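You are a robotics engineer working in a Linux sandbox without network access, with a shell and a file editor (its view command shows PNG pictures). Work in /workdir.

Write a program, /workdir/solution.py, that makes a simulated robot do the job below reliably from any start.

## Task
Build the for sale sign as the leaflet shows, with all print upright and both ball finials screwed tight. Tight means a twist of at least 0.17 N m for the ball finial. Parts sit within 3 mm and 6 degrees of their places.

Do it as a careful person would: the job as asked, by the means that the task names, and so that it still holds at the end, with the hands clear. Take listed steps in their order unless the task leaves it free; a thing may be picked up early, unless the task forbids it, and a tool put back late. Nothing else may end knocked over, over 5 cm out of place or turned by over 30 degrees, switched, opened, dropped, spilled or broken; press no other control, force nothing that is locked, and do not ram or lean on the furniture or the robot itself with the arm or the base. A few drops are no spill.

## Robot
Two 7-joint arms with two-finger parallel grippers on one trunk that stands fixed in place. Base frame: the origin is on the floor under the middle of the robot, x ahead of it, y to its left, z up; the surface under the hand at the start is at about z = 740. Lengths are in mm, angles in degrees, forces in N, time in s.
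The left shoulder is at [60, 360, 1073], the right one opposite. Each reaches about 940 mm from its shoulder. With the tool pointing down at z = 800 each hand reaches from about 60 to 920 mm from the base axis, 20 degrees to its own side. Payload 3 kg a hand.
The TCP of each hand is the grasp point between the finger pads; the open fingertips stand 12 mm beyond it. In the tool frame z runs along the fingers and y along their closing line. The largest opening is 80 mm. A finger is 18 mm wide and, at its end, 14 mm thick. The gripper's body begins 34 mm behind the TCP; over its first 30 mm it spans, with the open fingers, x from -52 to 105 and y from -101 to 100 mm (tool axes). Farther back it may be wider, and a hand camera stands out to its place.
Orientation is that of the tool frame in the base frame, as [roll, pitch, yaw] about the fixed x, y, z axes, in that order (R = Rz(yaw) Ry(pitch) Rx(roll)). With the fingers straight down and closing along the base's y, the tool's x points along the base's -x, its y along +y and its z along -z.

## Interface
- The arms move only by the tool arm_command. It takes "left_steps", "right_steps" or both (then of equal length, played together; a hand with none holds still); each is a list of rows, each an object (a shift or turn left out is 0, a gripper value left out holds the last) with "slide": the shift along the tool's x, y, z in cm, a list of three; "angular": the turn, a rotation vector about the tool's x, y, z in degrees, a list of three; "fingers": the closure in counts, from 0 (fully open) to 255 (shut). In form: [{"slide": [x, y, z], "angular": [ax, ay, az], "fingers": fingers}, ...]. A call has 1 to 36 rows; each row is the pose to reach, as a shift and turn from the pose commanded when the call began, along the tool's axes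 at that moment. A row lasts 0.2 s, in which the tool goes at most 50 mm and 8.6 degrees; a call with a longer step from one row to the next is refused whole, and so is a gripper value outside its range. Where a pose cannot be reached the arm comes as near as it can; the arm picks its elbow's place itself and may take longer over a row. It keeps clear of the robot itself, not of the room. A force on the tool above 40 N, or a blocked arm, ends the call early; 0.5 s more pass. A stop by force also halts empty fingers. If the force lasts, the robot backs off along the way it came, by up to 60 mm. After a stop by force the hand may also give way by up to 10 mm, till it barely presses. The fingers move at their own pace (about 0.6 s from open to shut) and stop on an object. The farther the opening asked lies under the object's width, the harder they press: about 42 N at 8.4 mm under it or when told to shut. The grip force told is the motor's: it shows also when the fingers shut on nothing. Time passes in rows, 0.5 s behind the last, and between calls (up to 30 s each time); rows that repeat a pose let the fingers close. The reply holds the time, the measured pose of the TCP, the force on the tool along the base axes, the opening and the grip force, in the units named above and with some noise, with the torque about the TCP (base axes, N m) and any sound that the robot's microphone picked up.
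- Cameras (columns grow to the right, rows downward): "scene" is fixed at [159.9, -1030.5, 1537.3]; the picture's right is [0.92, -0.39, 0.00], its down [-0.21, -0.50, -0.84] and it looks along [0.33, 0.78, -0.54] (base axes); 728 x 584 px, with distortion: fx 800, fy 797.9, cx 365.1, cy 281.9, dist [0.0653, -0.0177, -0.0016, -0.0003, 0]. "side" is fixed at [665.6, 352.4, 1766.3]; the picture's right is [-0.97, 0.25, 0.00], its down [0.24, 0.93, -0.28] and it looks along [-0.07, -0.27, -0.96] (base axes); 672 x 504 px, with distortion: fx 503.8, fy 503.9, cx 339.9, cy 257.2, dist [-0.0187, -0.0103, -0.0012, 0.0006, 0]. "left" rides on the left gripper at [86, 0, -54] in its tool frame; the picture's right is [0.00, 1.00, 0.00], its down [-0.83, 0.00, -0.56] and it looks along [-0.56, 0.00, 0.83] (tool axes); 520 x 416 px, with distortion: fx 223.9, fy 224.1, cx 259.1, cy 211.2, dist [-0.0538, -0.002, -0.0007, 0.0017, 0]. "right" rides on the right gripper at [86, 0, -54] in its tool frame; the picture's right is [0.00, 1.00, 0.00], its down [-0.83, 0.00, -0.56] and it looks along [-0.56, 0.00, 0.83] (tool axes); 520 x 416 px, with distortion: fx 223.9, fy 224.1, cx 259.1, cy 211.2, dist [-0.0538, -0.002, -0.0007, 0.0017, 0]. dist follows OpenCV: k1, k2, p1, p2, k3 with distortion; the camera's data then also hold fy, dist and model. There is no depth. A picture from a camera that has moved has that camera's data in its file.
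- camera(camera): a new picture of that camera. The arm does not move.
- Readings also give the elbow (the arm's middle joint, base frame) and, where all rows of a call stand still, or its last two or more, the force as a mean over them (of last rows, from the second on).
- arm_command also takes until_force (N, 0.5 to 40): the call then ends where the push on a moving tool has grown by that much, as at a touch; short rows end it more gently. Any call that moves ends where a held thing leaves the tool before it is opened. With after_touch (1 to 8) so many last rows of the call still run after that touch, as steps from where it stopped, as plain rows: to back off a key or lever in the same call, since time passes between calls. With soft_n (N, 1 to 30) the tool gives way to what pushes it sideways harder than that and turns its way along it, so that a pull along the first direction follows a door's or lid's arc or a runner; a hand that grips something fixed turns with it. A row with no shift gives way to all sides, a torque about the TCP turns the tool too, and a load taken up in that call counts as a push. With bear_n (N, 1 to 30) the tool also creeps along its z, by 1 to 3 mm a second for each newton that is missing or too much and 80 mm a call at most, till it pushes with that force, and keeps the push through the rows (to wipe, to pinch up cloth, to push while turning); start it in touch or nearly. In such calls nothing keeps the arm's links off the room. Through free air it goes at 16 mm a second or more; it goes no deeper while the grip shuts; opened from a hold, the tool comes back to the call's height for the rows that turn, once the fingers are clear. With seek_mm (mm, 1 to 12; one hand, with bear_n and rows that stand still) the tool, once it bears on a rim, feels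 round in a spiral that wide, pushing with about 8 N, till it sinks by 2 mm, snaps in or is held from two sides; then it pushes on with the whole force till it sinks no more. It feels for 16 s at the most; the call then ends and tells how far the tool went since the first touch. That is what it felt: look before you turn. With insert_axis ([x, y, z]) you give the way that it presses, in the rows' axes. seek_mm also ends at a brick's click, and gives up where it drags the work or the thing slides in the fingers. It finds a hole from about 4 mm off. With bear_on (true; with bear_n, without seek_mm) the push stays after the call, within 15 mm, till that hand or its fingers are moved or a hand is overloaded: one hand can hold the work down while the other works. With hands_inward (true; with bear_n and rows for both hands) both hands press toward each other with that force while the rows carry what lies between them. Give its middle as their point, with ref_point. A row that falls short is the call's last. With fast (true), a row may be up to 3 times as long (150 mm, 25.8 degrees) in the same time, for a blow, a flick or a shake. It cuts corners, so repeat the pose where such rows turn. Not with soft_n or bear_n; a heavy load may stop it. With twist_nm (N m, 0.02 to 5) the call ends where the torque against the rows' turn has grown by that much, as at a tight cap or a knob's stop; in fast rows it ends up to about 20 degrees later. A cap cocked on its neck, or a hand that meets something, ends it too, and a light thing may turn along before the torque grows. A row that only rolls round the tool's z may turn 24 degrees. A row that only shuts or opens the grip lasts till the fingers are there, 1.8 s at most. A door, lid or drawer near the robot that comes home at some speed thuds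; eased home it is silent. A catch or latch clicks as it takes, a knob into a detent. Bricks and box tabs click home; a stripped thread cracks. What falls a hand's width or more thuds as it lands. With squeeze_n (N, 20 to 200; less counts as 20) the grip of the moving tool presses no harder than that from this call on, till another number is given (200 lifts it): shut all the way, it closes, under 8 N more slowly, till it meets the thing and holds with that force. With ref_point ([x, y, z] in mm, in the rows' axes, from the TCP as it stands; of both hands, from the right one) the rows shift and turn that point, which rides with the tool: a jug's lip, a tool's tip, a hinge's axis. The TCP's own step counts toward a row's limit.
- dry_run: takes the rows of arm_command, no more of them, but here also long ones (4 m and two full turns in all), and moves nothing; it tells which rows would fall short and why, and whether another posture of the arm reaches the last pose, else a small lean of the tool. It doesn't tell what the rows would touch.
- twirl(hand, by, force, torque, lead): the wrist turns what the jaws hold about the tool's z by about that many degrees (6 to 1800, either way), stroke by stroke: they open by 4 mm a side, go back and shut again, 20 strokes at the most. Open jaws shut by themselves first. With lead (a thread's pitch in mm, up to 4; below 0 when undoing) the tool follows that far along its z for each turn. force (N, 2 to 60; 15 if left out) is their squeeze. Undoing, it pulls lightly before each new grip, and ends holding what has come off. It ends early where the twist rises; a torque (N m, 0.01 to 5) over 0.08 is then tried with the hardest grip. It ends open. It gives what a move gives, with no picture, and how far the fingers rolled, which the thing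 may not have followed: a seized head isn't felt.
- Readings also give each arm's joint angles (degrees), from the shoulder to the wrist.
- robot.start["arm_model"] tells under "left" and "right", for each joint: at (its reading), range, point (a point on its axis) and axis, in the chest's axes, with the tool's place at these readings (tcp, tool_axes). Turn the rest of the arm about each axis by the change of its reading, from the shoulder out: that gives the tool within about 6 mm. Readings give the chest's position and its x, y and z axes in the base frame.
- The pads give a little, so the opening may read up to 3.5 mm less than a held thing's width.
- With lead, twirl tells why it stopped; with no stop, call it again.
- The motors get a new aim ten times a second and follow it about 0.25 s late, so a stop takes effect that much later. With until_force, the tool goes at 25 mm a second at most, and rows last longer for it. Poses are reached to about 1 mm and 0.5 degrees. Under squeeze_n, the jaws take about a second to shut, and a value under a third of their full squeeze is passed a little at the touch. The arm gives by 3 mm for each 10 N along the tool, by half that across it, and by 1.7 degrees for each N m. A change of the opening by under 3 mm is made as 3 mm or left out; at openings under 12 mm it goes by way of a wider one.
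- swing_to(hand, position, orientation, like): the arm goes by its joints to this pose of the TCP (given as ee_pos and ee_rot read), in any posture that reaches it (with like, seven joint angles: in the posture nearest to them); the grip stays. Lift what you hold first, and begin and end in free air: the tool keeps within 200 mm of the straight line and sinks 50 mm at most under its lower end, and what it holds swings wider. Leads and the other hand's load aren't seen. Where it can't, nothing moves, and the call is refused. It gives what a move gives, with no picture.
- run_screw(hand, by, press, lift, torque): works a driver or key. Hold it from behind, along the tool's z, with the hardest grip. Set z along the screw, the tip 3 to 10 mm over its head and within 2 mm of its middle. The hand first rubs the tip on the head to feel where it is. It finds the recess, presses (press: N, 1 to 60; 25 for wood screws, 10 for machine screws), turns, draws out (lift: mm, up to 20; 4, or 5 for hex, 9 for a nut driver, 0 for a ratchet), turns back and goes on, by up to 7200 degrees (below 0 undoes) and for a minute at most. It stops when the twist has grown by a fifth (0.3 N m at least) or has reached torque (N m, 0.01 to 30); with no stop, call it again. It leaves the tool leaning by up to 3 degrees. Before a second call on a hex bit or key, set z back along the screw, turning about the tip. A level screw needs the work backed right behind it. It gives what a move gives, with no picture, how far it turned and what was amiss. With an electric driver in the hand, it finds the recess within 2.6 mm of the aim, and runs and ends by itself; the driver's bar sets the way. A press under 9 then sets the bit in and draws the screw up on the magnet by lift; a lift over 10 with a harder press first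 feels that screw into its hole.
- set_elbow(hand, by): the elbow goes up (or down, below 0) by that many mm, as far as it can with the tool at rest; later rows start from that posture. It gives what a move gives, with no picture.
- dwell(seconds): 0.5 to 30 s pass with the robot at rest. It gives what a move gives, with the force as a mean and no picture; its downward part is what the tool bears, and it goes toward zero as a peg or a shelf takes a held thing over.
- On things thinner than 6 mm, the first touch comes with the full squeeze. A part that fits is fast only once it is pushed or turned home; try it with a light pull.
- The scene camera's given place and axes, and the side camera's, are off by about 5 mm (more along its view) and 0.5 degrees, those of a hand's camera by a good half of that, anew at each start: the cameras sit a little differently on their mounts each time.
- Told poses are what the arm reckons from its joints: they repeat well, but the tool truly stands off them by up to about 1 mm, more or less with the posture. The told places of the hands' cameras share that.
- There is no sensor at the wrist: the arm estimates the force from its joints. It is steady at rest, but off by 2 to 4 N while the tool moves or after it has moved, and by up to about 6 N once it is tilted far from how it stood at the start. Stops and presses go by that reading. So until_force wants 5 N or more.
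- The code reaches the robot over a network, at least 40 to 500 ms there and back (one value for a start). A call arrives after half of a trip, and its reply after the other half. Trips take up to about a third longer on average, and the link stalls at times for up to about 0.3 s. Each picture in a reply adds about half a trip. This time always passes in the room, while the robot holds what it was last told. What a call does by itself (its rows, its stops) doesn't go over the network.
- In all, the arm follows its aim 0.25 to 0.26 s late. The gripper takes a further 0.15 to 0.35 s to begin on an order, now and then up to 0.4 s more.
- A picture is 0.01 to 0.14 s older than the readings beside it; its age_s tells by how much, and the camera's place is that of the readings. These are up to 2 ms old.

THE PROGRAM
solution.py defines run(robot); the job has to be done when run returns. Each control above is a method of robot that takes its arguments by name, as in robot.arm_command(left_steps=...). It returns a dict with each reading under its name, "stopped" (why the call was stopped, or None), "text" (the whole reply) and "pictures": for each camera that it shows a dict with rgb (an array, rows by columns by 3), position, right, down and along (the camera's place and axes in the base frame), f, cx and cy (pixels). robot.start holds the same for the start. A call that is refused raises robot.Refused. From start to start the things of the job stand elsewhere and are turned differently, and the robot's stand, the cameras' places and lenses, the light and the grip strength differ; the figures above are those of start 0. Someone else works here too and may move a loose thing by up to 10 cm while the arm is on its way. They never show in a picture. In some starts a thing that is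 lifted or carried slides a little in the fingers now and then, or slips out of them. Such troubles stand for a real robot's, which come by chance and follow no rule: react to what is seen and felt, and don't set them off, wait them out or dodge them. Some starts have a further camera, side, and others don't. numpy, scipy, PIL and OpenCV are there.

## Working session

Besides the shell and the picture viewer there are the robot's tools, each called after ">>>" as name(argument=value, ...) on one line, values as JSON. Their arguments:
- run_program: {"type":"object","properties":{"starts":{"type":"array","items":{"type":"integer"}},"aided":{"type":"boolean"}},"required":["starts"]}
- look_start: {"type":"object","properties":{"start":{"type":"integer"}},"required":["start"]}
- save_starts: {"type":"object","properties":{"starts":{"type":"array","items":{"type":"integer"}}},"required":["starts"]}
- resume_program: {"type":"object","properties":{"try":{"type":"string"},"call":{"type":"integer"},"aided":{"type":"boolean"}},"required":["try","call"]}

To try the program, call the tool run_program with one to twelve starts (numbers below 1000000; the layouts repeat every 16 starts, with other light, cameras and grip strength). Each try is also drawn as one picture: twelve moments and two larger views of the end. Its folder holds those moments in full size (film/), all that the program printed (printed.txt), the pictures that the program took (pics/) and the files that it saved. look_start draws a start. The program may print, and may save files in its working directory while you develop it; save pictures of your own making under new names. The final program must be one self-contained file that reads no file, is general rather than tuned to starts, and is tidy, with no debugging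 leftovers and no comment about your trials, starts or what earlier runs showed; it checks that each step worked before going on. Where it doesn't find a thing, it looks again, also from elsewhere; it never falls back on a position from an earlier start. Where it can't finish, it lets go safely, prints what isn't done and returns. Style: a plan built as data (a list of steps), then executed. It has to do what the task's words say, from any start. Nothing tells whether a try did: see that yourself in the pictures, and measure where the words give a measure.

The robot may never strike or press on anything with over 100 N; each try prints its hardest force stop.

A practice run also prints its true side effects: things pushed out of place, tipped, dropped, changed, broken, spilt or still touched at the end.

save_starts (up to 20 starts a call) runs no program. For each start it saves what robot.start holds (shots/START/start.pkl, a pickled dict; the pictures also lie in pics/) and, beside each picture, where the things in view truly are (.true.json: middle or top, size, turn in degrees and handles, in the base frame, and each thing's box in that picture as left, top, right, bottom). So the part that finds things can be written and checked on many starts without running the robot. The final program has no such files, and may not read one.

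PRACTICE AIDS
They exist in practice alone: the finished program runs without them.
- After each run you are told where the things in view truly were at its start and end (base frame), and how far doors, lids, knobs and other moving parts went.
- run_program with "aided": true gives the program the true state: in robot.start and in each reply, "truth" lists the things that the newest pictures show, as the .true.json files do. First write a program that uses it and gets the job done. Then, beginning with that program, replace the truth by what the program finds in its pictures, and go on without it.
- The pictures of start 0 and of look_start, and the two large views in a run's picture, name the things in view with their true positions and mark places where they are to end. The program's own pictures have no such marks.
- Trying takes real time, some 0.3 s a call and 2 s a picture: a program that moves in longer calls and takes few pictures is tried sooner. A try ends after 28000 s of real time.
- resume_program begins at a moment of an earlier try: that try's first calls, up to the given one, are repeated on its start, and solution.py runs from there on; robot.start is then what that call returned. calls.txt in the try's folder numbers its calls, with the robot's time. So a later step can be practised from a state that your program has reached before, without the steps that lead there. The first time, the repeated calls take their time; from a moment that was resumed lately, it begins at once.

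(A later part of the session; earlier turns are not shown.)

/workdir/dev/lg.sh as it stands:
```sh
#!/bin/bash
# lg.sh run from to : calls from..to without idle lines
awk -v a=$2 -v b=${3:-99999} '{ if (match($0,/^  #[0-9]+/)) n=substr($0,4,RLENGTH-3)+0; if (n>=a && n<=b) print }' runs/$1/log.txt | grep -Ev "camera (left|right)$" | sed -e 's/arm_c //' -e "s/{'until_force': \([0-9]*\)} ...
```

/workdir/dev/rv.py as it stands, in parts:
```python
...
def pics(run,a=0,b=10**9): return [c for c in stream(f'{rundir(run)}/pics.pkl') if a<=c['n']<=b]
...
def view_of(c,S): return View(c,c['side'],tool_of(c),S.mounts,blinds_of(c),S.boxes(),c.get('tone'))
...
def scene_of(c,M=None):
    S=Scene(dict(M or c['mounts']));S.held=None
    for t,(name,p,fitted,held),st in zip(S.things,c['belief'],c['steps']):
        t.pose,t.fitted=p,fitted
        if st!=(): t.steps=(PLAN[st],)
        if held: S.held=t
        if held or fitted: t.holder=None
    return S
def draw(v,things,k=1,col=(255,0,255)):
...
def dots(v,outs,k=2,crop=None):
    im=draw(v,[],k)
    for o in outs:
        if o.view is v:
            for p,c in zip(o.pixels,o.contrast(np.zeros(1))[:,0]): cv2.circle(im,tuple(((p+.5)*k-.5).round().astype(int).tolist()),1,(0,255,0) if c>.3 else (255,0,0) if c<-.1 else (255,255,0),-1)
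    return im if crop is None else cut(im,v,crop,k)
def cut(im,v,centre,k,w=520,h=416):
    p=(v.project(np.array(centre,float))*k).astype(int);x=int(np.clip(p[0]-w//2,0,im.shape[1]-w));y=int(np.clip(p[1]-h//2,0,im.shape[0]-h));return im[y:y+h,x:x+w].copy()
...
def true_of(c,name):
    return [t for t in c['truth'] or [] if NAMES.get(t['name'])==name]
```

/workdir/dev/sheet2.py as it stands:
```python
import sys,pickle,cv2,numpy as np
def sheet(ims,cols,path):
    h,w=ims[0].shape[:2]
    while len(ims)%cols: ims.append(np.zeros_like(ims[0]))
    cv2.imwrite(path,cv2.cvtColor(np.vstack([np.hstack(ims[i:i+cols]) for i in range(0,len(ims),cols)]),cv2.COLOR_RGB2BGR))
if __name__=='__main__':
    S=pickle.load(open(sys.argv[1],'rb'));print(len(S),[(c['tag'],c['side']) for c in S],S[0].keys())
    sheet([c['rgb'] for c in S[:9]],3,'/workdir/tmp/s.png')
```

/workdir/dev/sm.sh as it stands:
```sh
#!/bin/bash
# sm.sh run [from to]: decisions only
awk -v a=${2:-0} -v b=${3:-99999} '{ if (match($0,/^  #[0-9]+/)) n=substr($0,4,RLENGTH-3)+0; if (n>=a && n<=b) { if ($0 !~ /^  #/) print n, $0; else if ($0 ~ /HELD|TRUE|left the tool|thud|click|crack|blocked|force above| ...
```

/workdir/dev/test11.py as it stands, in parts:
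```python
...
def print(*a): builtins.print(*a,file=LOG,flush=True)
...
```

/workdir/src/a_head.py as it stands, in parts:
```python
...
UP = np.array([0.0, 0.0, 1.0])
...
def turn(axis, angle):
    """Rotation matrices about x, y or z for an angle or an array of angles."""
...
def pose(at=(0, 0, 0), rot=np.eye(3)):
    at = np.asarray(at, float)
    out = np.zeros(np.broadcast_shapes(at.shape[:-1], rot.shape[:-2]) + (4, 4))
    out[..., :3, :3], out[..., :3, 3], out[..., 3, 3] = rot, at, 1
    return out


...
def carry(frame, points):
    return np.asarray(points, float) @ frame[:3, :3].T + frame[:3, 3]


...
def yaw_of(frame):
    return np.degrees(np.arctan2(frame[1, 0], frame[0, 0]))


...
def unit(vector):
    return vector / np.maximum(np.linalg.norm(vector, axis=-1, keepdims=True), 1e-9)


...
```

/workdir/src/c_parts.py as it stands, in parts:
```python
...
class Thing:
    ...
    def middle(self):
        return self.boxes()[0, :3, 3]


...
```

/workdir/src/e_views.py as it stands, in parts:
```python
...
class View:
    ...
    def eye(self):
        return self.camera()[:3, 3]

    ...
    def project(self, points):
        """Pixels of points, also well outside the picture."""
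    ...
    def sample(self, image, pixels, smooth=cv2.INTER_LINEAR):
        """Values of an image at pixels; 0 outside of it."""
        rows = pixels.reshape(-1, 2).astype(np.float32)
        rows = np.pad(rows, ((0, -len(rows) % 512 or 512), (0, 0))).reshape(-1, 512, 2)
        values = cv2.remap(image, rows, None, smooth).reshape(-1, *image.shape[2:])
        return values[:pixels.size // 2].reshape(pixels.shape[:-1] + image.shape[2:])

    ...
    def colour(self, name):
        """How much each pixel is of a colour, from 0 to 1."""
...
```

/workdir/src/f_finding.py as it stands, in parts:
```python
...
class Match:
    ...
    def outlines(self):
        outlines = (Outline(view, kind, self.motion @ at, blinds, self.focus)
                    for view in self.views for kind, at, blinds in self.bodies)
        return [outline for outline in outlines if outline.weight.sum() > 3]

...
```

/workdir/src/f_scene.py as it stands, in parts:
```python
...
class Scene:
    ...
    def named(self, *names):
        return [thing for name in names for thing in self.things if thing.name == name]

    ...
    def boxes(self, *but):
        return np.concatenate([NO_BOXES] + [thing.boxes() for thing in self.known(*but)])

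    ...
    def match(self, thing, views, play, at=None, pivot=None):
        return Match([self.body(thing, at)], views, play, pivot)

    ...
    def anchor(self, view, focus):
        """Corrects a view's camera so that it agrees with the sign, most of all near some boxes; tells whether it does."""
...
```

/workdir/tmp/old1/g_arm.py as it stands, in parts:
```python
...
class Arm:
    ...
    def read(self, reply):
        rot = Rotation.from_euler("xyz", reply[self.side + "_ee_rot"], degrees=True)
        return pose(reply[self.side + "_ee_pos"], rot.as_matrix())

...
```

```bash
cd /workdir; cat dev/rv.py dev/ih.py dev/ed.py; X='poke|anchor|lookout|sink|gauge' dev/sm.sh 018_start72 130 200
```

```text
exec(open('/workdir/dev/ld.py').read())
from sheet2 import sheet
def stream(p):
    f=open(p,'rb')
    while True:
        try: yield pickle.load(f)
        except Exception: return
def rundir(run): return glob.glob(f'/workdir/runs/{run}')[0]
def pics(run,a=0,b=10**9): return [c for c in stream(f'{rundir(run)}/pics.pkl') if a<=c['n']<=b]
def tool_of(c):
    s=c['side'];return pose(c['last'][s+'_ee_pos'],Rotation.from_euler('xyz',c['last'][s+'_ee_rot'],degrees=True).as_matrix())
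def blinds_of(c):
    if 'blinds' in c: return c['blinds']
    t=tool_of(c);return np.concatenate([(t@hand_boxes(c['last'][c['side']+'_opening']))[:6],[t@PALM]])
def view_of(c,S): return View(c,c['side'],tool_of(c),S.mounts,blinds_of(c),S.boxes(),c.get('tone'))
K0=pose((86.1,0,-53.65),turn('y',-34.21)@turn('z',90))
def calibrated(run,fresh=False):
    p=f'/workdir/tmp/cal_{run}.pkl'
    if fresh or not os.path.exists(p):
        P=[c for c in pics(run,0,70) if c['last'][c['side']+'_opening']>79][:18];S=Scene({'left':K0.copy(),'right':K0.copy()});V=[view_of(c,S) for c in P]
        S.survey(V,'base');ok=S.calibrate(V);pickle.dump((S.mounts,S.base.pose,ok),open(p,'wb'))
    return pickle.load(open(p,'rb'))
def scene_of(c,M=None):
    S=Scene(dict(M or c['mounts']));S.held=None
    for t,(name,p,fitted,held),st in zip(S.things,c['belief'],c['steps']):
        t.pose,t.fitted=p,fitted
        if st!=(): t.steps=(PLAN[st],)
        if held: S.held=t
        if held or fitted: t.holder=None
    return S
def draw(v,things,k=1,col=(255,0,255)):
    im=cv2.resize(v.rgb.clip(0,255).astype(np.uint8),None,fx=k,fy=k,interpolation=cv2.INTER_CUBIC)
    for b in things:
        c=carry(b,CORNERS)
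        for i in range(8):
            for j in (1,2,4):
                if i&j==0:
                    p=(v.project(c[i]+np.linspace(0,1,9)[:,None]*(c[i|j]-c[i]))+.5)*k-.5
                    if abs(p).max()<1500*k: cv2.polylines(im,[(p*16).astype(np.int32)],False,col,1,cv2.LINE_AA,4)
    return im
def dots(v,outs,k=2,crop=None):
    im=draw(v,[],k)
    for o in outs:
        if o.view is v:
            for p,c in zip(o.pixels,o.contrast(np.zeros(1))[:,0]): cv2.circle(im,tuple(((p+.5)*k-.5).round().astype(int).tolist()),1,(0,255,0) if c>.3 else (255,0,0) if c<-.1 else (255,255,0),-1)
    return im if crop is None else cut(im,v,crop,k)
def cut(im,v,centre,k,w=520,h=416):
    p=(v.project(np.array(centre,float))*k).astype(int);x=int(np.clip(p[0]-w//2,0,im.shape[1]-w));y=int(np.clip(p[1]-h//2,0,im.shape[0]-h));return im[y:y+h,x:x+w].copy()
def show(run,ns,path='/workdir/tmp/s.png',cols=3,boxes=True):
    ims=[]
    for c in stream(f'{rundir(run)}/pics.pkl'):
        if c['n'] in ns:
            S=scene_of(c);im=draw(view_of(c,S),S.boxes()) if boxes else c['rgb'].copy();cv2.putText(im,f'#{c["n"]}',(4,14),0,.5,(255,255,255));ims.append(im)
    sheet(ims,cols,path)
def true_of(c,name):
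    return [t for t in c['truth'] or [] if NAMES.get(t['name'])==name]
# ih.py RUN n... : pictures with the believed outline of the held part (or a named part)
exec(open('/workdir/dev/rv.py').read())
run=sys.argv[1];ns=[int(a) for a in sys.argv[2:] if a.isdigit()];nm=[a for a in sys.argv[2:] if not a.isdigit()];ims=[];k=int(os.environ.get('K',3))
for c in pics(run,min(ns),max(ns)):
    if c['n'] in ns:
        S=scene_of(c);v=view_of(c,S);p=next(t for t in S.named(*nm) if t.pose is not None) if nm else S.held
        if os.environ.get('A','1')=='1': S.anchor(v,p.boxes())
        ims.append(cut(dots(v,S.match(p,[v],np.ones(6)).outlines(),k),v,p.middle(),k,400,320));print(c['n'],c['side'],p.middle(),[(t['centre'],t['tilt'],t['yaw']) for t in true_of(c,p.name)])
sheet(ims,min(len(ims),int(os.environ.get('C',4))),'/workdir/tmp/s.png')
def sub(f,a,b):
    f=f if '/' in f else next(p for p in __import__('glob').glob('/workdir/src/*.py') if p.split('/')[-1].startswith(f))
    s=open(f).read();assert s.count(a)==1,(s.count(a),f,a);open(f,'w').write(s.replace(a,b))
def between(f,a,b,new):
    "replace from the start of a up to (not including) b"
    f=f if '/' in f else next(p for p in __import__('glob').glob('/workdir/src/*.py') if p.split('/')[-1].startswith(f))
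    s=open(f).read();assert s.count(a)==1,(s.count(a),f,a);i=s.index(a);j=s.index(b,i+1) if b else len(s);open(f,'w').write(s[:i]+new+s[j:])
 #132 camera left TRUE rack [-2. 55.9 0. ] dtilt -0 dyaw 1
135 sighted [-0. -0.2] 0.3 s 0.66 0.99 rival 0.66
141 TROUBLE the fingers have missed the strip
170 follow base ((0.63), (0.92), ([-0.4, 0.3]))
170 follow rack ((0.3), (0.8), ([2.2, -8.7]))
170 follow stand ((0.59), (0.91), ([0.2, 1.2]))
 #173 camera left TRUE panel [-0.3 0.1 0. ] dtilt -0 dyaw 0 TRUE plate [-2.1 59.4 0. ] dtilt -0 dyaw 0 TRUE green tile [-0.2 0.1 0. ] dtilt -0 dyaw 0 TRUE teal tile [-187.7 171.9 0. ] dtilt -0 dyaw 0 
181 traces strip [(([720.8, 385.4, 767.7]), 0.35), (([722.2, 369.8, 765.2]), 0.28)]
193 identify strip 0.42 [((0.86), (0.77))]
193 print [8, -4, -4, 8, 8]
193 traces teal tile [(([598.9, 443.1, 774.5]), 0.12), (([776.7, 268.7, 744.9]), 0.0)]
 #197 camera left TRUE strip [-2.4 -0.3 -0.9] dtilt -8 dyaw 0
```

```bash
cd /workdir; dev/lg.sh 018_start72 126 145; X='poke|anchor|lookout|sink|gauge|HELD' dev/sm.sh 018_start72 195 300; cat runs/018_start72/printed.txt | head -50; ls runs/018_start72
```

```text
 anchor right [ 0.2 -1.2 -0.4] s 0.52 0.91 0.71
 anchor left [ 0.5 -0.8 -1. ] s 0.6 0.94 0.66
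 anchor right [-0.1 -0. -0.3] s 0.5 0.83 0.65
 #127 268s l n3 [735, 226, 1099.8] F [1, -2, -1.0] o 80.0 
 seated post [ 0.5 -0.1 0.2] 0.4 s 0.87 0.99 near 0.83 0.83
 #128 272s r n5 [763, 111, 1099.7] F [2, 0, -1.4] o 38.1 
 #129 275s swing r n0 [329, -600, 1099.8] F [0, 0, -2.3] o 38.1 
TAKE strip left 15 w 4.0 [40. 0. 34.] z [-0.1 0. -1. ] tilt 8
 #130 279s swing l n0 [724, 292, 1100.4] F [0, 0, 0.2] o 80.0 
 #131 280s l n1 [724, 292, 1100.3] F [0, 0, 0.2] o 80.0 {'f': 80} 
 #132 camera left TRUE rack [-2. 55.9 0. ] dtilt -0 dyaw 1
 #133 282s l n4 [724, 292, 959.7] F [-1, -0, 1.6] o 80.0 
 #134 288s l n4 [724, 292, 840.0] F [0, 1, 1.6] o 80.0 u14 
 sighted [-0. -0.2] 0.3 s 0.66 0.99 rival 0.66
 #136 289s l n1 [724, 292, 840.3] F [0, 1, 1.6] o 27.3 {'f': 28} 
 #137 292s l n2 [724, 293, 800.0] F [-0, 1, 0.5] o 27.3 u14 
 #138 294s l n7 [725, 292, 780.2] F [-0, 2, 0.4] o 27.3 u8 
 #139 295s l n1 [724, 292, 780.3] F [-0, 2, 0.3] o 0.0 {'f': 0} 
 #140 296s l n1 [724, 292, 780.3] F [-0, 2, 0.3] o 20.1 {'f': 20} 
 #141 298s l n2 [724, 292, 819.8] F [-0, 1, 0.5] o 20.1 u20 
TROUBLE the fingers have missed the strip
 #142 301s l n8 [725, 291, 1100.0] F [-0, 0, -0.3] o 20.1 
 #143 304s swing l n0 [330, 600, 1099.6] F [0, 0, 1.0] o 20.1 
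 #144 306s r n1 [330, -600, 1099.9] F [0, -1, -0.7] o 80.0 {'f': 80} 
 #145 308s swing r n0 [440, -419, 1110.0] F [0, 0, -1.4] o 80.0 
 #197 camera left TRUE strip [-2.4 -0.3 -0.9] dtilt -8 dyaw 0
205 identify teal tile 0.5 [((0.53), (0.52)), ((0.63), (0.6))]
205 print [5, -7, -7, 5, 5, -1, 0, -1, 0]
205 AWKWARD []
205 TAKE strip left 56 w 4.0 [-79. 0. 34.] z [0.7 0. -0.7] tilt 46
 #209 camera left TRUE teal tile [0.5 0.1 0.5] dtilt -1 dyaw 1
212 sighted [0. 0.1] 0.1 s 0.86 0.89 rival 0.86
218 MOVE ('hand', 45, 35, (([20., 0., 37.]), ([-0.4, 0. , -0.9]), (4.0)))
232 MOVE ('seat', 14, 23, None)
 #255 camera left TRUE strip [0.1 -1.3 0. ] dtilt -0 dyaw -0
257 seated strip [0. 0.1 0.1] 0.1 s 0.9 1.0 near 0.69 0.69
259 TAKE panel left 0 w 4.0 [0. 0. 82.] z [0. 0. -1.] tilt 0
265 sighted [0. 2.5] 1.1 s 0.56 0.89 rival 0.55
271 MOVE ('seat', 0, 0, None)
 #293 camera right TRUE panel [0.1 1.5 0. ] dtilt -0 dyaw -0
295 seated panel [0. -0.4 -0. ] 0.3 s 0.92 0.98 near 0.79 0.79
296 TAKE rail left 1 w 26.0 [0. 0. 16.] z [0. 0. -1.] tilt 0
calls.txt
film
film.png
log.txt
pics
pics.pkl
printed.txt
solution.py
```

```bash
cd /workdir; for s in 72 73 74 75 76 77 78; do echo == $s; X='poke|anchor|lookout|sink|gauge|HELD' dev/sm.sh 018_start$s | grep -E "seated pen|TROUBLE|HITCH" | cut -c1-110; done
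```

```text
== 72
141 TROUBLE the fingers have missed the strip
466 TROUBLE the fingers have missed the plate
573 TROUBLE the orange tile is not where it was
830 HITCH the holder has slid between the fingers
842 HITCH the holder has slid between the fingers
945 seated pen [-0.2 0.8 -0.2] 0.4 s 0.49 0.77 near 0.55 0.55
958 seated pen [0.1 0.7 -0.2] 0.6 s 0.49 0.78 near 0.66 0.66
== 73
231 TROUBLE the part has slipped out of the left hand
355 TROUBLE the finial is not tight
396 TROUBLE the finial is not tight
635 HITCH the green tile has slid between the fingers
771 seated pen [-0.3 -0.1 -0.1] 0.4 s 0.46 0.8 near 0.56 0.56
785 seated pen [0.9 -0.3 -3.5] 1.3 s 0.67 0.75 near 0.4 0.54
798 seated pen [-0.3 -0.1 -3.4] 1.3 s 0.82 0.75 near 0.39 0.52
798 TROUBLE a part has not stayed in its seat
851 seated pen [0.2 -0.3 -0.7] 0.3 s 0.7 0.63 near 0.42 0.42
863 seated pen [0.3 0.3 -3.2] 0.8 s 0.54 0.92 near 0.61 0.74
876 seated pen [-0.2 -0.6 -3.5] 1.5 s 0.79 0.8 near 0.39 0.55
876 TROUBLE a part has not stayed in its seat
929 seated pen [0.1 -0.4 -3. ] 0.7 s 0.78 0.7 near 0.43 0.51
965 seated pen [1.8 1.2 -1.8] 2.3 s 0.69 0.89 near 0.36 0.58
978 seated pen [1.8 1.4 -2.7] 1.5 s 0.79 0.72 near 0.39 0.51
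978 TROUBLE the pen does not sit in its seat
1018 TROUBLE no arm has a way to bring the pen
1058 TROUBLE no arm has a way to bring the pen
1098 TROUBLE no arm has a way to bring the pen
1138 TROUBLE no arm has a way to bring the pen
1202 seated pen [1.9 -1.2 -2.8] 1.5 s 0.72 0.76 near 0.44 0.57
1239 seated pen [0.2 0.3 -0.2] 0.2 s 0.62 0.86 near 0.56 0.56
1265 seated pen [-0.7 0.5 -3.2] 0.9 s 0.73 0.82 near 0.38 0.52
1278 seated pen [0.1 0.6 -3.1] 0.8 s 0.73 0.79 near 0.48 0.63
1278 TROUBLE a part has not stayed in its seat
1318 TROUBLE no arm has a way to bring the pen
1370 TROUBLE no arm has a way to bring the pen
1410 TROUBLE no arm has a way to bring the pen
1463 seated pen [0.6 -0.5 -3. ] 0.7 s 0.79 0.71 near 0.41 0.52
1499 seated pen [-0.6 1.3 -1.8] 0.8 s 0.66 0.86 near 0.46 0.55
1513 seated pen [0.1 1.2 -3.6] 2.0 s 0.75 0.79 near 0.36 0.51
1526 seated pen [-0.7 1.4 -3.3] 2.5 s 0.78 0.78 near 0.39 0.56
1526 TROUBLE a part has not stayed in its seat
1566 TROUBLE no arm has a way to bring the pen
== 74
506 TROUBLE the finial is not where it was
800 TROUBLE the part has slipped out of the right hand
989 seated pen [-0. 0.3 -0. ] 0.5 s 0.59 0.72 near 0.42 0.42
1003 seated pen [0.5 1.2 -3.9] 1.3 s 0.54 0.93 near 0.42 0.56
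1016 seated pen [0.4 0.7 -3.1] 0.8 s 0.78 0.75 near 0.47 0.57
1016 TROUBLE a part has not stayed in its seat
1057 seated pen [1. -0.2 -3.1] 1.1 s 0.78 0.74 near 0.43 0.52
1093 seated pen [0.1 -0. -3. ] 0.7 s 0.73 0.79 near 0.53 0.62
1106 seated pen [0.7 0.1 -2.9] 1.0 s 0.76 0.74 near 0.48 0.58
1106 TROUBLE the pen does not sit in its seat
1147 seated pen [0.6 -0.6 -2.8] 1.1 s 0.77 0.79 near 0.4 0.55
1183 seated pen [-0.2 -0.7 -2.8] 0.7 s 0.73 0.85 near 0.56 0.66
1196 seated pen [0.9 -0.5 -2.9] 0.5 s 0.77 0.74 near 0.44 0.57
1196 TROUBLE the pen does not sit in its seat
1237 seated pen [0.3 -0.8 -3. ] 0.7 s 0.79 0.78 near 0.43 0.57
1273 seated pen [2.4 -0.3 -2.8] 3.6 s 0.69 0.83 near 0.46 0.7
1286 seated pen [2.9 -0.2 -2.7] 3.3 s 0.75 0.72 near 0.33 0.55
1286 TROUBLE the pen does not sit in its seat
1327 seated pen [2.7 -1.2 -3. ] 2.6 s 0.8 0.73 near 0.32 0.54
1363 seated pen [1.4 -2.7 -2.7] 4.0 s 0.76 0.85 near 0.13 0.6
1376 seated pen [0.9 -2.7 -3. ] 4.0 s 0.77 0.76 near 0.26 0.56
1376 TROUBLE the pen does not sit in its seat
1416 seated pen [-0.6 2.5 -2.9] 4.1 s 0.73 0.74 near 0.29 0.55
1453 seated pen [-1.8 1.8 -2.9] 2.8 s 0.74 0.8 near 0.32 0.62
1466 seated pen [-2.2 1.6 -2.8] 3.3 s 0.74 0.77 near 0.37 0.61
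1466 TROUBLE the pen does not sit in its seat
1507 seated pen [1.6 -2.6 -3. ] 2.6 s 0.8 0.7 near 0.27 0.53
1569 TROUBLE the pen does not go in
1574 TROUBLE again the pen is caught
== 75
655 TROUBLE the fingers have missed the holder
823 seated pen [0.1 -0.2 -0.1] 0.4 s 0.78 0.91 near 0.7 0.7
837 seated pen [0.4 1.6 -3.5] 2.0 s 0.72 0.85 near 0.5 0.64
849 seated pen [0.3 -0.1 -3.1] 1.3 s 0.84 0.87 near 0.5 0.65
849 TROUBLE a part has not stayed in its seat
890 seated pen [0.5 -0.3 -3.1] 1.0 s 0.77 0.81 near 0.51 0.62
945 seated pen [-6.5 -2.3 -0.7] 7.7 s 0.51 0.93 near 0.24 0.55
959 seated pen [-6.1 -0.1 -2. ] 4.1 s 0.47 0.68 near 0.08 0.3
959 TROUBLE the pen does not sit in its seat
== 76
606 TROUBLE the fingers have missed the holder
660 TROUBLE the fingers have missed the holder
714 TROUBLE the fingers have missed the holder
768 TROUBLE the fingers have missed the holder
822 TROUBLE the fingers have missed the holder
929 HITCH the right arm cannot swing to its place
993 seated pen [0. 0. -0.] 0.1 s 0.64 0.84 near 0.53 0.53
1007 seated pen [0.6 -0.4 -3.1] 0.5 s 0.66 0.93 near 0.51 0.62
1019 seated pen [0.7 0. -2.9] 1.4 s 0.81 0.72 near 0.44 0.51
1019 TROUBLE a part has not stayed in its seat
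1060 seated pen [-0.4 -0.6 -2.9] 1.0 s 0.81 0.81 near 0.48 0.58
1097 seated pen [0.5 0.9 -2.1] 1.4 s 0.79 0.9 near 0.68 0.79
1110 seated pen [0. 0.5 -3.3] 1.6 s 0.68 0.96 near 0.42 0.6
1122 seated pen [0.2 0.3 -2.4] 2.0 s 0.82 0.77 near 0.44 0.57
== 77
603 TROUBLE the holder is not where it was
755 seated pen [0.1 0.3 -2.9] 1.1 s 0.83 0.82 near 0.51 0.6
768 seated pen [-0.7 -0. -2.4] 1.3 s 0.81 0.76 near 0.37 0.45
768 TROUBLE the pen does not sit in its seat
808 seated pen [-0.4 1.3 -2.4] 2.0 s 0.75 0.73 near 0.37 0.45
844 seated pen [2.9 0.9 -2.6] 3.2 s 0.68 0.85 near 0.35 0.72
858 seated pen [1.9 0.3 -2.6] 3.9 s 0.81 0.78 near 0.26 0.48
858 TROUBLE the pen does not sit in its seat
898 seated pen [0.6 -1.8 -2.4] 3.5 s 0.8 0.8 near 0.31 0.54
934 seated pen [3.2 -0. -2.7] 3.9 s 0.66 0.85 near 0.28 0.7
948 seated pen [2.6 -0.4 -2.8] 3.0 s 0.82 0.75 near 0.24 0.47
948 TROUBLE the pen does not sit in its seat
988 seated pen [-0.3 -2.3 -2.9] 3.3 s 0.82 0.76 near 0.24 0.48
1024 seated pen [2.4 -0.8 -2.5] 3.7 s 0.61 0.89 near 0.38 0.61
1038 seated pen [2.1 -1.4 -2.7] 3.0 s 0.81 0.7 near 0.24 0.47
1038 TROUBLE the pen does not sit in its seat
1078 seated pen [-1.3 -2.9 -2.9] 2.4 s 0.8 0.69 near 0.31 0.49
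1114 seated pen [1.3 -0.7 -2. ] 2.4 s 0.57 0.88 near 0.46 0.61
1128 seated pen [0.4 -1.4 -2.5] 1.8 s 0.8 0.73 near 0.37 0.51
1128 TROUBLE the pen does not sit in its seat
1168 seated pen [-0.8 -0.9 -0.5] 0.2 s 0.71 0.72 near 0.4 0.4
1181 seated pen [-0.4 -1.1 -2.4] 1.4 s 0.61 0.91 near 0.58 0.75
1194 seated pen [-0.6 -0.7 -0.6] 0.2 s 0.71 0.61 near 0.38 0.38
== 78
363 TROUBLE the finial is not where it was
810 seated pen [0.8 -0.6 -2.4] 1.6 s 0.67 0.92 near 0.61 0.72
824 seated pen [-0.4 -0.4 -3.3] 0.4 s 0.82 0.69 near 0.43 0.53
824 TROUBLE the pen does not sit in its seat
865 seated pen [0.1 -0.4 -3.3] 1.2 s 0.82 0.82 near 0.47 0.58
921 seated pen [-2.3 1.8 -2.6] 1.6 s 0.5 0.9 near 0.31 0.45
934 seated pen [-2.1 2.5 2.9] 2.1 s 0.48 0.95 near 0.26 0.43
934 TROUBLE the pen does not sit in its seat
987 seated pen [0.5 -3. -2.1] 1.6 s 0.52 0.86 near 0.24 0.42
1023 seated pen [0.4 0.1 -0. ] 0.2 s 0.41 0.75 near 0.36 0.36
1037 seated pen [0.4 0.2 0. ] 0.2 s 0.41 0.83 near 0.37 0.37
```

```bash
cd /workdir; X='poke|anchor|lookout|sink|gauge|HELD' dev/sm.sh 018_start74 985 1020; dev/lg.sh 018_start74 1003 1016 | grep -v anchor | head; python3 - <<'E'
exec(open('/workdir/dev/rv.py').read())
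for c in pics('018_start74',985,1020): print(c['n'],c['side'],true_of(c,'pen'))
E
```

```text
989 seated pen [-0. 0.3 -0. ] 0.5 s 0.59 0.72 near 0.42 0.42
1003 seated plate [0.2 -0.3 -0.9] 0.1 s 0.86 0.94 near 0.92 0.92
1003 seated orange tile [0.1 0.3 0.2] 0.1 s 0.89 0.89 near 0.79 0.79
1003 seated teal tile [-0.6 0.6 0.4] 1.3 s 0.89 1.0 near 0.79 0.9
1003 seated green tile [0. 0. -0.1] 0.1 s 0.89 0.83 near 0.64 0.64
1003 seated pack [0. -0.2 0.1] 0.2 s 0.92 1.0 near 0.95 0.95
1003 seated pen [0.5 1.2 -3.9] 1.3 s 0.54 0.93 near 0.42 0.56
1016 seated pen [0.4 0.7 -3.1] 0.8 s 0.78 0.75 near 0.47 0.57
1016 TROUBLE a part has not stayed in its seat
 seated plate [ 0.2 -0.3 -0.9] 0.1 s 0.86 0.94 near 0.92 0.92
 seated orange tile [0.1 0.3 0.2] 0.1 s 0.89 0.89 near 0.79 0.79
 seated teal tile [-0.6 0.6 0.4] 1.3 s 0.89 1.0 near 0.79 0.9
 seated green tile [ 0. 0. -0.1] 0.1 s 0.89 0.83 near 0.64 0.64
 seated pack [ 0. -0.2 0.1] 0.2 s 0.92 1.0 near 0.95 0.95
 seated pen [ 0.5 1.2 -3.9] 1.3 s 0.54 0.93 near 0.42 0.56
 #1004 2865s r n3 [605, -15, 1100.2] F [0, 0, 0.6] o 79.9 
 #1005 2868s swing r n0 [330, -600, 1100.1] F [2, 1, -1.1] o 79.9 
 #1006 2872s swing l n0 [512, -238, 1100.0] F [0, 0, 0.5] o 79.9 
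 #1007 2874s l n7 [512, -238, 938.4] F [0, -0, 0.8] o 79.9 
987 left [{'name': 'desk pen', 'centre': [530.0, -257.0, 804.0], 'size': [11.0, 11.0, 120.0], 'yaw': -76.0, 'tilt': 0, 'foot_top_z': [744.0, 864.0]}]
988 right [{'name': 'desk pen', 'centre': [530.0, -257.0, 804.0], 'size': [11.0, 11.0, 120.0], 'yaw': -76.0, 'tilt': 0, 'foot_top_z': [744.0, 864.0]}]
995 right [{'name': 'desk pen', 'centre': [530.0, -257.0, 804.0], 'size': [11.0, 11.0, 120.0], 'yaw': -76.0, 'tilt': 0, 'foot_top_z': [744.0, 864.0]}]
999 right [{'name': 'desk pen', 'centre': [530.0, -257.0, 804.0], 'size': [11.0, 11.0, 120.0], 'yaw': -76.0, 'tilt': 0, 'foot_top_z': [744.0, 864.0]}]
1003 right [{'name': 'desk pen', 'centre': [530.0, -257.0, 804.0], 'size': [11.0, 11.0, 120.0], 'yaw': -76.0, 'tilt': 0, 'foot_top_z': [744.0, 864.0]}]
1008 left [{'name': 'desk pen', 'centre': [530.0, -257.0, 804.0], 'size': [11.0, 11.0, 120.0], 'yaw': -76.0, 'tilt': 0, 'foot_top_z': [744.0, 864.0]}]
1012 left [{'name': 'desk pen', 'centre': [530.0, -257.0, 804.0], 'size': [11.0, 11.0, 120.0], 'yaw': -76.0, 'tilt': 0, 'foot_top_z': [744.0, 864.0]}]
1016 left [{'name': 'desk pen', 'centre': [530.0, -257.0, 804.0], 'size': [11.0, 11.0, 120.0], 'yaw': -76.0, 'tilt': 0, 'foot_top_z': [744.0, 864.0]}]
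```

```bash
cd /workdir; cat > /tmp/pen.py <<'E'
exec(open('/workdir/dev/rv.py').read())
ims=[]
for run,ns in (('018_start74',(987,988,1008,1012,1016)),('018_start78',(816,820,824))):
  for c in pics(run,min(ns),max(ns)):
    if c['n'] in ns:
        S=scene_of(c);v=view_of(c,S);p=S.named('pen')[0];S.anchor(v,p.boxes())
        k=5
        a=cut(draw(v,[],k),v,p.middle()+(0,0,45),k,260,300);b=cut(dots(v,S.match(p,[v],np.ones(6)).outlines(),k),v,p.middle()+(0,0,45),k,260,300)
        ims+=[np.vstack([a,b])]
sheet(ims,8,'/workdir/tmp/s.png')
E
python3 /tmp/pen.py
```

```text
(no output)
```

View /workdir/tmp/s.png

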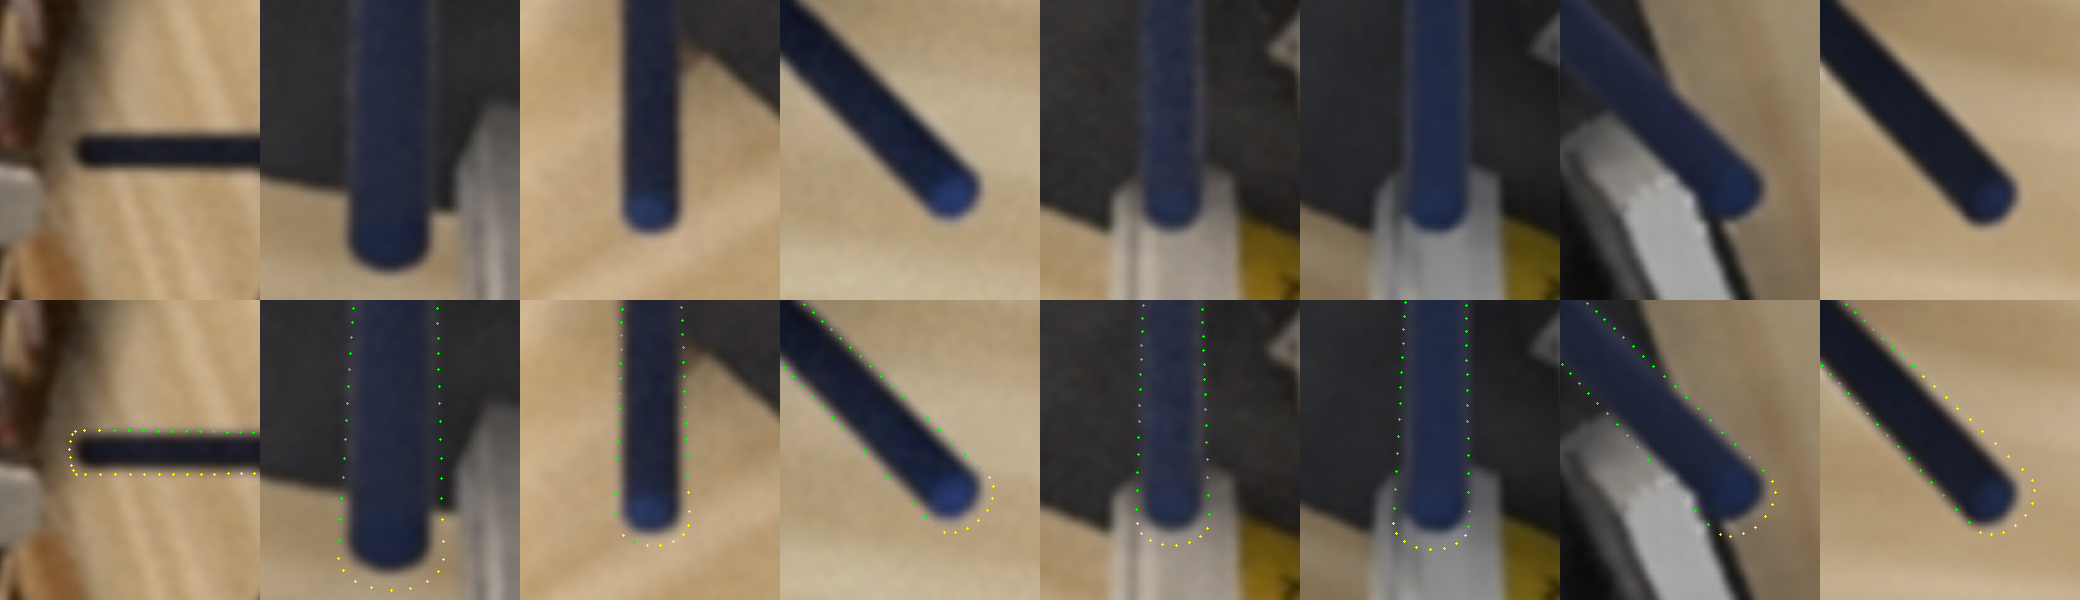

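```bash
cd /workdir; cat > /tmp/pen2.py <<'E'
exec(open('/workdir/dev/rv.py').read())
rows=[];ims=[]
for run,ns in (('018_start74',(988,1008,1012,1016)),('018_start78',(816,820,824)),('018_start77',(760,764,768)),('018_start76',(1011,1015,1019))):
  for c in pics(run,min(ns),max(ns)):
    if c['n'] in ns:
        S=scene_of(c);v=view_of(c,S);p=S.named('pen')[0];S.anchor(v,p.boxes())
        out=[]
        for z in (24,34,44,54,64,74,84,94,104,112):
            P=carry(p.pose,[0,0,z]);side=unit(np.cross(P-v.eye(),p.pose[:3,2]))
            t=np.arange(-10,10.01,.1);prof=0
            for dz in (-3,-1.5,0,1.5,3):
                prof=prof+v.sample(v.rgb,v.project(P+dz*p.pose[:3,2]+t[:,None]*side))/5
            g=np.linalg.norm(np.gradient(prof,axis=0),axis=1)
            g=np.convolve(g,np.ones(5)/5,'same')
            l=t[20:75][g[20:75].argmax()];r=t[125:180][g[125:180].argmax()]
            out.append(r-l)
        print(run,c['n'],np.array(out));rows.append(out)
print(np.median(rows,0))
# lying / in-stand close views
for run in ('018_start74',):
  for c in pics(run,955,986):
     S=scene_of(c);v=view_of(c,S);p=S.named('pen')[0];print(c['n'],c['side'],p.middle())
     ims.append(cut(draw(v,[],3),v,p.pose[:3,3]+(0,0,30),3,400,400))
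sheet(ims,5,'/workdir/tmp/s.png')
E
python3 /tmp/pen2.py
```

```text
018_start74 988 [11.9 11.3 10.9 12.  11.9 11.5 11.2  9.7 13.1 11.5]
018_start74 1008 [12.9  7.3  8.9 11.4 10.3  9.7 10.2 10.   9.2  9.3]
018_start74 1012 [ 8.7  9.4  8.9  9.3 10.  10.   9.8  9.3  9.   8.8]
018_start74 1016 [15.3 11.1 11.7 12.3 11.9 11.8 10.6  9.3  9.8  9.1]
018_start78 816 [10.4 10.1 11.7 12.1 12.4 12.1 11.7 11.2 10.9 13.1]
018_start78 820 [13.6 10.8 11.6 11.9 11.9 11.7 12.3  9.4  9.2  9.2]
018_start78 824 [13.   8.6  8.9  9.3 10.2 10.  10.   9.5  9.4  9. ]
018_start77 760 [13.8 11.8 12.  12.2 12.  11.7 10.3 12.5 11.   9.1]
018_start77 764 [11.2 11.4 12.2 10.7 10.4 10.4  9.6  9.6  9.1  9.1]
018_start77 768 [14.4  9.6  9.9  8.4  9.9  9.6  9.4  9.2  9.2  8.5]
018_start76 1011 [11.3 11.2 11.  12.2 12.2 12.5 10.7  9.9  9.8  9.3]
018_start76 1015 [11.9  9.4  8.6 10.9 10.5 10.   9.9  9.5  9.4  9. ]
018_start76 1019 [13.4 10.2  8.6 13.4 12.6  9.8  8.9  9.5  9.1  9.1]
[12.9 10.2 10.9 11.9 11.9 10.4 10.2  9.5  9.4  9.1]
957 right [ 851.2 -398.5  806. ]
960 right [ 851.2 -398.5  806. ]
972 left [ 530.4 -256.2  837.9]
973 right [ 530.4 -256.2  837.9]
975 left [ 530.1 -255.9  831.4]
976 right [ 530.1 -255.9  831.4]
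981 left [ 530.4 -256.9  819.5]
982 right [ 530.4 -256.9  819.5]
```

View /workdir/tmp/s.png

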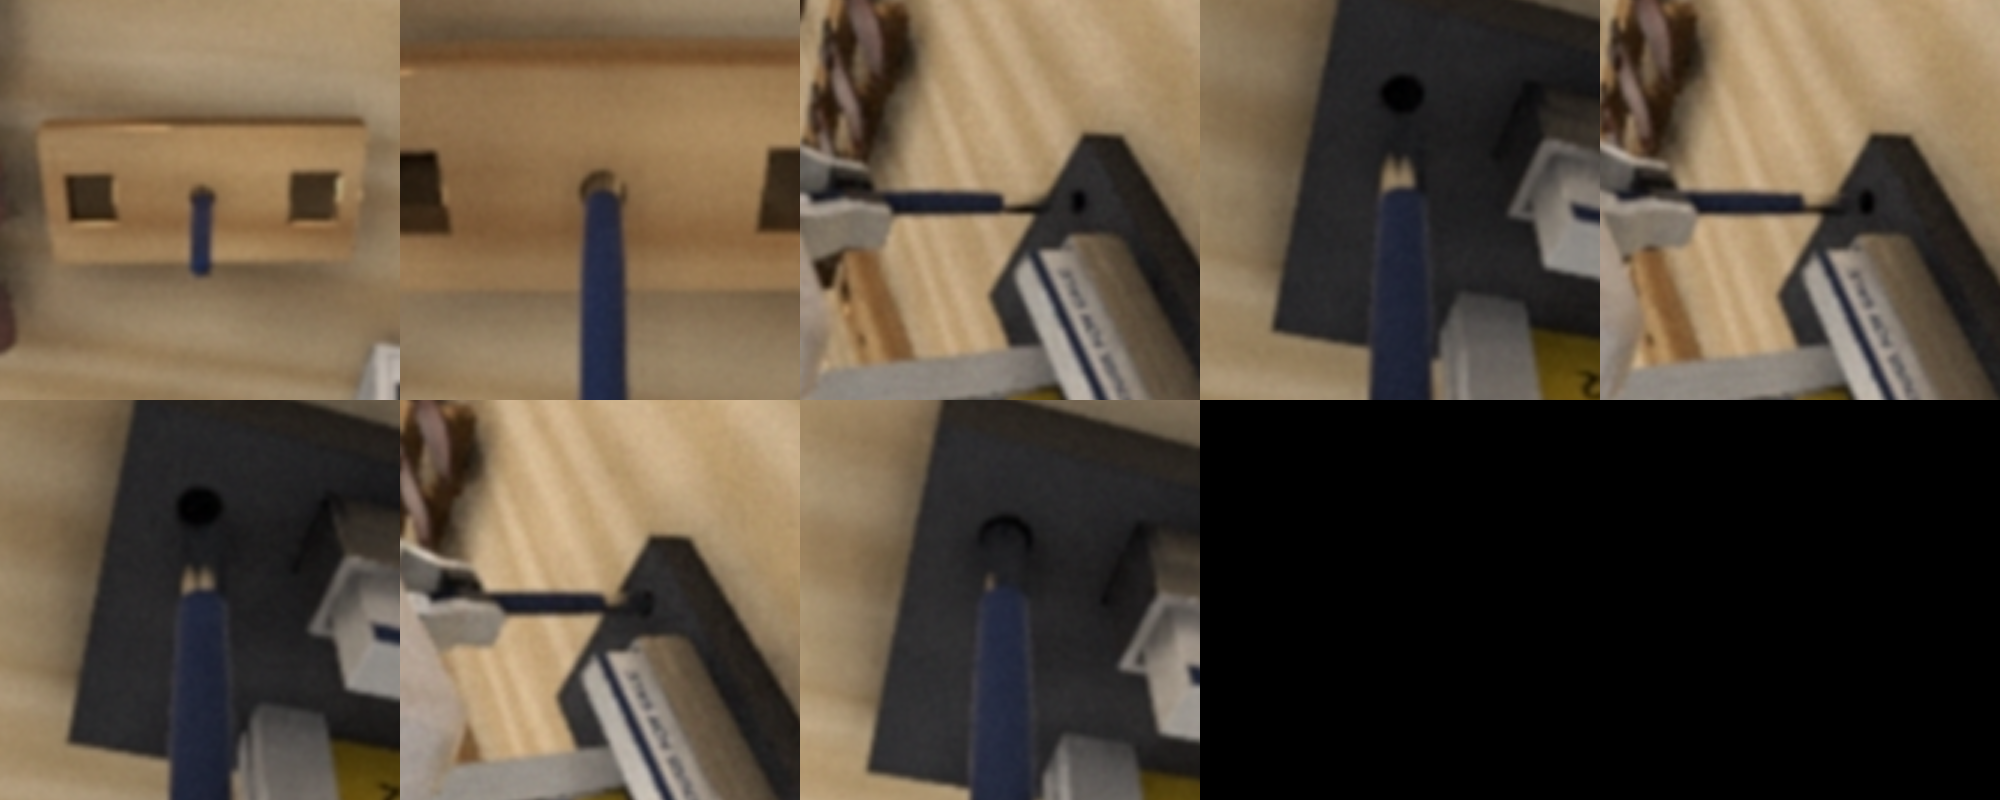

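```bash
cd /workdir; cat > /tmp/pen3.py <<'E'
exec(open('/workdir/dev/rv.py').read())
np.set_printoptions(precision=2)
for run,ns in (('018_start74',(972,975,981,987,988)),('018_start72',range(925,946)),('018_start77',range(720,745))):
  for c in pics(run,min(ns),max(ns)):
    if c['n'] in ns:
        S=scene_of(c);v=view_of(c,S);p=S.named('pen')[0];S.anchor(v,p.boxes())
        t=true_of(c,'pen')
        if not t: continue
        foot=np.array(t[0]['centre'])-(0,0,60);foot[:2]=p.pose[:2,3]
        z=np.arange(0,130,.25);col=v.sample(v.colour('navy'),v.project(foot+z[:,None]*UP))
        on=z[col>.5]
        dip=np.degrees(np.arcsin(unit(v.eye()-p.middle())[2]))
        print(run,c['n'],c['side'],'dip',round(dip),on[[0,-1]] if len(on) else None,foot[2])
E
python3 /tmp/pen3.py
```

```text
018_start74 972 left dip 25 [30.5 82.5] 778.0
018_start74 975 left dip 26 [31.25 82.  ] 772.0
018_start74 981 left dip 28 [29.5 80. ] 760.0
018_start74 987 left dip 30 [ 25.25 117.75] 744.0
018_start74 988 right dip 55 [ 17.75 121.  ] 744.0
018_start72 928 left dip 12 [ 31.25 117.75] 778.0
018_start72 929 right dip 47 [ 20.5 120.5] 778.0
018_start72 931 left dip 13 [ 30. 116.] 772.0
018_start72 932 right dip 50 [ 20.  120.5] 772.0
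018_start72 937 left dip 16 [ 11.5 118. ] 759.0
018_start72 938 right dip 50 [ 18.75 121.  ] 759.0
018_start72 943 left dip 19 [ 27.   117.75] 744.0
018_start72 944 right dip 61 [ 15.5  121.25] 744.0
018_start77 722 right dip 73 [ 19. 129.] 746.0
018_start77 725 right dip 54 [ 24.  121.5] 746.0
018_start77 738 left dip 25 [30.5  90.25] 778.0
018_start77 739 right dip 38 [ 25.5 119.5] 778.0
018_start77 741 left dip 26 [30.5 91. ] 771.0
018_start77 742 right dip 38 [ 22.75 118.75] 772.0
```

```bash
cd /workdir; cat > /tmp/pen4.py <<'E'
exec(open('/workdir/dev/rv.py').read())
for run,ns in (('018_start74',(1016,1106,1196,1286,1376,1466,1507)),('018_start77',(768,858,948,1038,1128,1194)),('018_start75',(849,959)),('018_start78',(824,934,1037))):
  for c in pics(run,min(ns),max(ns)):
    if c['n'] in ns:
        S=scene_of(c);p=S.named('pen')[0];t=true_of(c,'pen');b=true_of(c,'base')
        seat=pose(b[0]['centre'][:2]+[740],turn('z',yaw_of(S.base.pose)))@pose((138,-40,64)) if b else S.base.pose@pose((138,-40,64))
        print(run,c['n'],[(np.array(x['centre'])-seat[:3,3],x['tilt']) for x in t])
E
python3 /tmp/pen4.py;  W=170 dev/lg.sh 018_start74 1057 1093 | grep -v anchor
```

```text
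018_start74 1016 [(array([-0.5, -0. ,  0. ]), 0)]
018_start74 1106 [(array([ 0.9, -0.2,  0. ]), 0)]
018_start74 1196 [(array([-0.1, -0.2,  0. ]), 0)]
018_start74 1286 [(array([-1.1, -2.2,  0. ]), 3)]
018_start74 1376 [(array([3.9, 0.8, 0. ]), 4)]
018_start74 1466 [(array([-2.3, -1.1,  0. ]), 3)]
018_start74 1507 [(array([-2.5, -1.1,  0. ]), 3)]
018_start77 768 [(array([-0.8,  0.1,  0. ]), 0)]
018_start77 858 [(array([3.3, 1.1, 0. ]), 3)]
018_start77 948 [(array([3.2, 0.1, 0. ]), 4)]
018_start77 1038 [(array([ 2.6, -1.8,  0. ]), 3)]
018_start77 1128 [(array([ 0.7, -0.8,  0. ]), 2)]
018_start77 1194 [(array([ 1. , -0.8,  0. ]), 2)]
018_start75 849 [(array([-0.6,  0.2,  0. ]), 0)]
018_start75 959 [(array([2.4, 6.2, 0. ]), 172)]
018_start78 824 [(array([-0.2,  1.2,  0. ]), 1)]
018_start78 934 [(array([-2.2,  0.2,  0. ]), 178)]
018_start78 1037 [(array([0.1, 1.1, 0. ]), 179)]
 seated pen [ 1. -0.2 -3.1] 1.1 s 0.78 0.74 near 0.43 0.52
 identify pen 0.67 [(np.float64(0.78), np.float64(0.51))]
 print [0, 0, 0, 0, 0, 0, 0, 0, 0]
AWKWARD []
TAKE pen right 0 w 11.0 [ 0. -0. 110.] z [ 0. 0. -1.] tilt 0
 #1058 2996s r n6 [613, -292, 1100.1] F [-1, 2, 0.1] o 79.9 
 #1059 2999s swing r n0 [530, -257, 1114.1] F [0, 1, 0.0] o 79.9 
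 #1060 3000s r n1 [530, -257, 1114.2] F [0, 2, 0.0] o 79.9 {'f': 80} 
 #1061 camera right TRUE pen [-0.4 0.2 4. ] dtilt -0 dyaw 0
 #1062 3002s r n2 [530, -257, 1064.8] F [1, 2, -1.0] o 79.9 
 #1063 3009s r n4 [530, -257, 910.5] F [0, 1, 0.6] o 79.9 u14 
 sighted [-0. 0.1] -0.0 s 0.84 0.93 rival 0.85
 #1065 3012s r n1 [530, -257, 910.5] F [0, 1, 0.5] o 35.6 {'f': 35} 
 #1066 3014s r n2 [530, -257, 870.4] F [2, 1, 0.1] o 35.6 u14 
 #1067 3016s r n7 [530, -257, 850.6] F [1, 0, 0.4] o 35.6 u8 
 #1068 3018s r n1 [530, -257, 850.6] F [1, 0, 0.4] o 9.4 {'f': 0} 
 #1069 3027s r n6 [530, -257, 1064.4] F [1, 1, -1.3] o 9.4 u15 
 #1070 3029s r n3 [530, -257, 1113.7] F [1, 1, -2.0] o 9.4 
MOVE ('seat', 0, 0, None)
 #1071 3031s swing r n0 [530, -256, 1114.9] F [1, 1, -2.3] o 9.4 
 #1072 3032s r n1 [530, -256, 1090.2] F [1, 1, -1.0] o 9.4 
 #1073 3041s r n6 [530, -256, 888.7] F [1, 0, -0.6] o 9.4 u10 
 lookout 7.8 [-125.5 134.1 -82.2]
 #1074 3045s swing l n0 [517, -124, 1100.0] F [-1, -0, 0.9] o 79.9 
 #1075 3047s l n8 [518, -124, 914.1] F [-1, 0, 1.6] o 79.9 
 #1076 camera left HELD pen tool[ 1.1 -3. -2.3] dz 3.9 dtilt -0 dyaw 0.0
 #1077 camera right HELD pen tool[ 0.1 -0.1 -3.9] dz 3.9 dtilt -0 dyaw 0.0
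 gauge [ 1.1 -0.2 -2.4] [ 0. -0.9 0. ] s 0.49 0.9 0.54
 #1078 3051s r n1 [530, -255, 879.5] F [1, 1, -0.5] o 9.4 u14 
 #1079 camera left HELD pen tool[ 0.3 -1.1 -1.3] dz 1.7 dtilt 1 dyaw 0.0
 #1080 camera right HELD pen tool[-0.4 -0. -1.7] dz 1.7 dtilt 1 dyaw 0.0
 gauge [ 0.2 -0.1 -0. ] [-0.1 -0.1 0. ] s 0.51 0.95 0.54
 #1081 3055s r n5 [530, -255, 875.1] F [2, 0, 0.6] o 9.4 u8 
 #1082 3057s r n6 [530, -254, 874.4] F [2, -0, 0.5] o 9.4 u8 
 #1083 3059s r n6 [530, -255, 875.2] F [1, 0, 0.0] o 9.4 u8 
 #1084 3061s r n7 [530, -255, 867.3] F [1, 0, -0.2] o 9.4 u5 
 poke [0. 0.] 0.0 foot [-0.3 0.6 -4.9] -4.9
 #1085 camera left HELD pen tool[ 0.3 -1.1 -1.7] dz 1.9 dtilt 1 dyaw 0.0
 #1086 camera right HELD pen tool[-0.6 0. -1.9] dz 1.9 dtilt 1 dyaw 0.0
 gauge [-1.1 -0.1 -0.2] [-0.2 0.6 0. ] s 0.63 0.92 0.58
 poke [0. 0.] 0.0 foot [ 0.3 0.4 -4.7] -4.6
 #1087 3065s r n1 [531, -255, 860.5] F [1, 1, 0.6] o 9.4 u7 
 #1088 3067s r n6 [531, -255, 850.6] F [0, 0, 5.2] o 9.4 u6 
 sink left -1.4 height 0.0
 #1089 3069s r n1 [531, -255, 850.6] F [1, 0, 0.4] o 25.4 {'f': 25} 
 #1090 3072s r n2 [530, -255, 898.7] F [2, 0, -0.3] o 25.4 u20 
 #1091 camera left TRUE pen [ 0.6 -0.9 0. ] dtilt -0 dyaw 0
 #1093 3077s l n6 [517, -125, 1100.6] F [-1, 0, 0.7] o 79.9 
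 seated pen [ 0.1 -0. -3. ] 0.7 s 0.73 0.79 near 0.53 0.62
```

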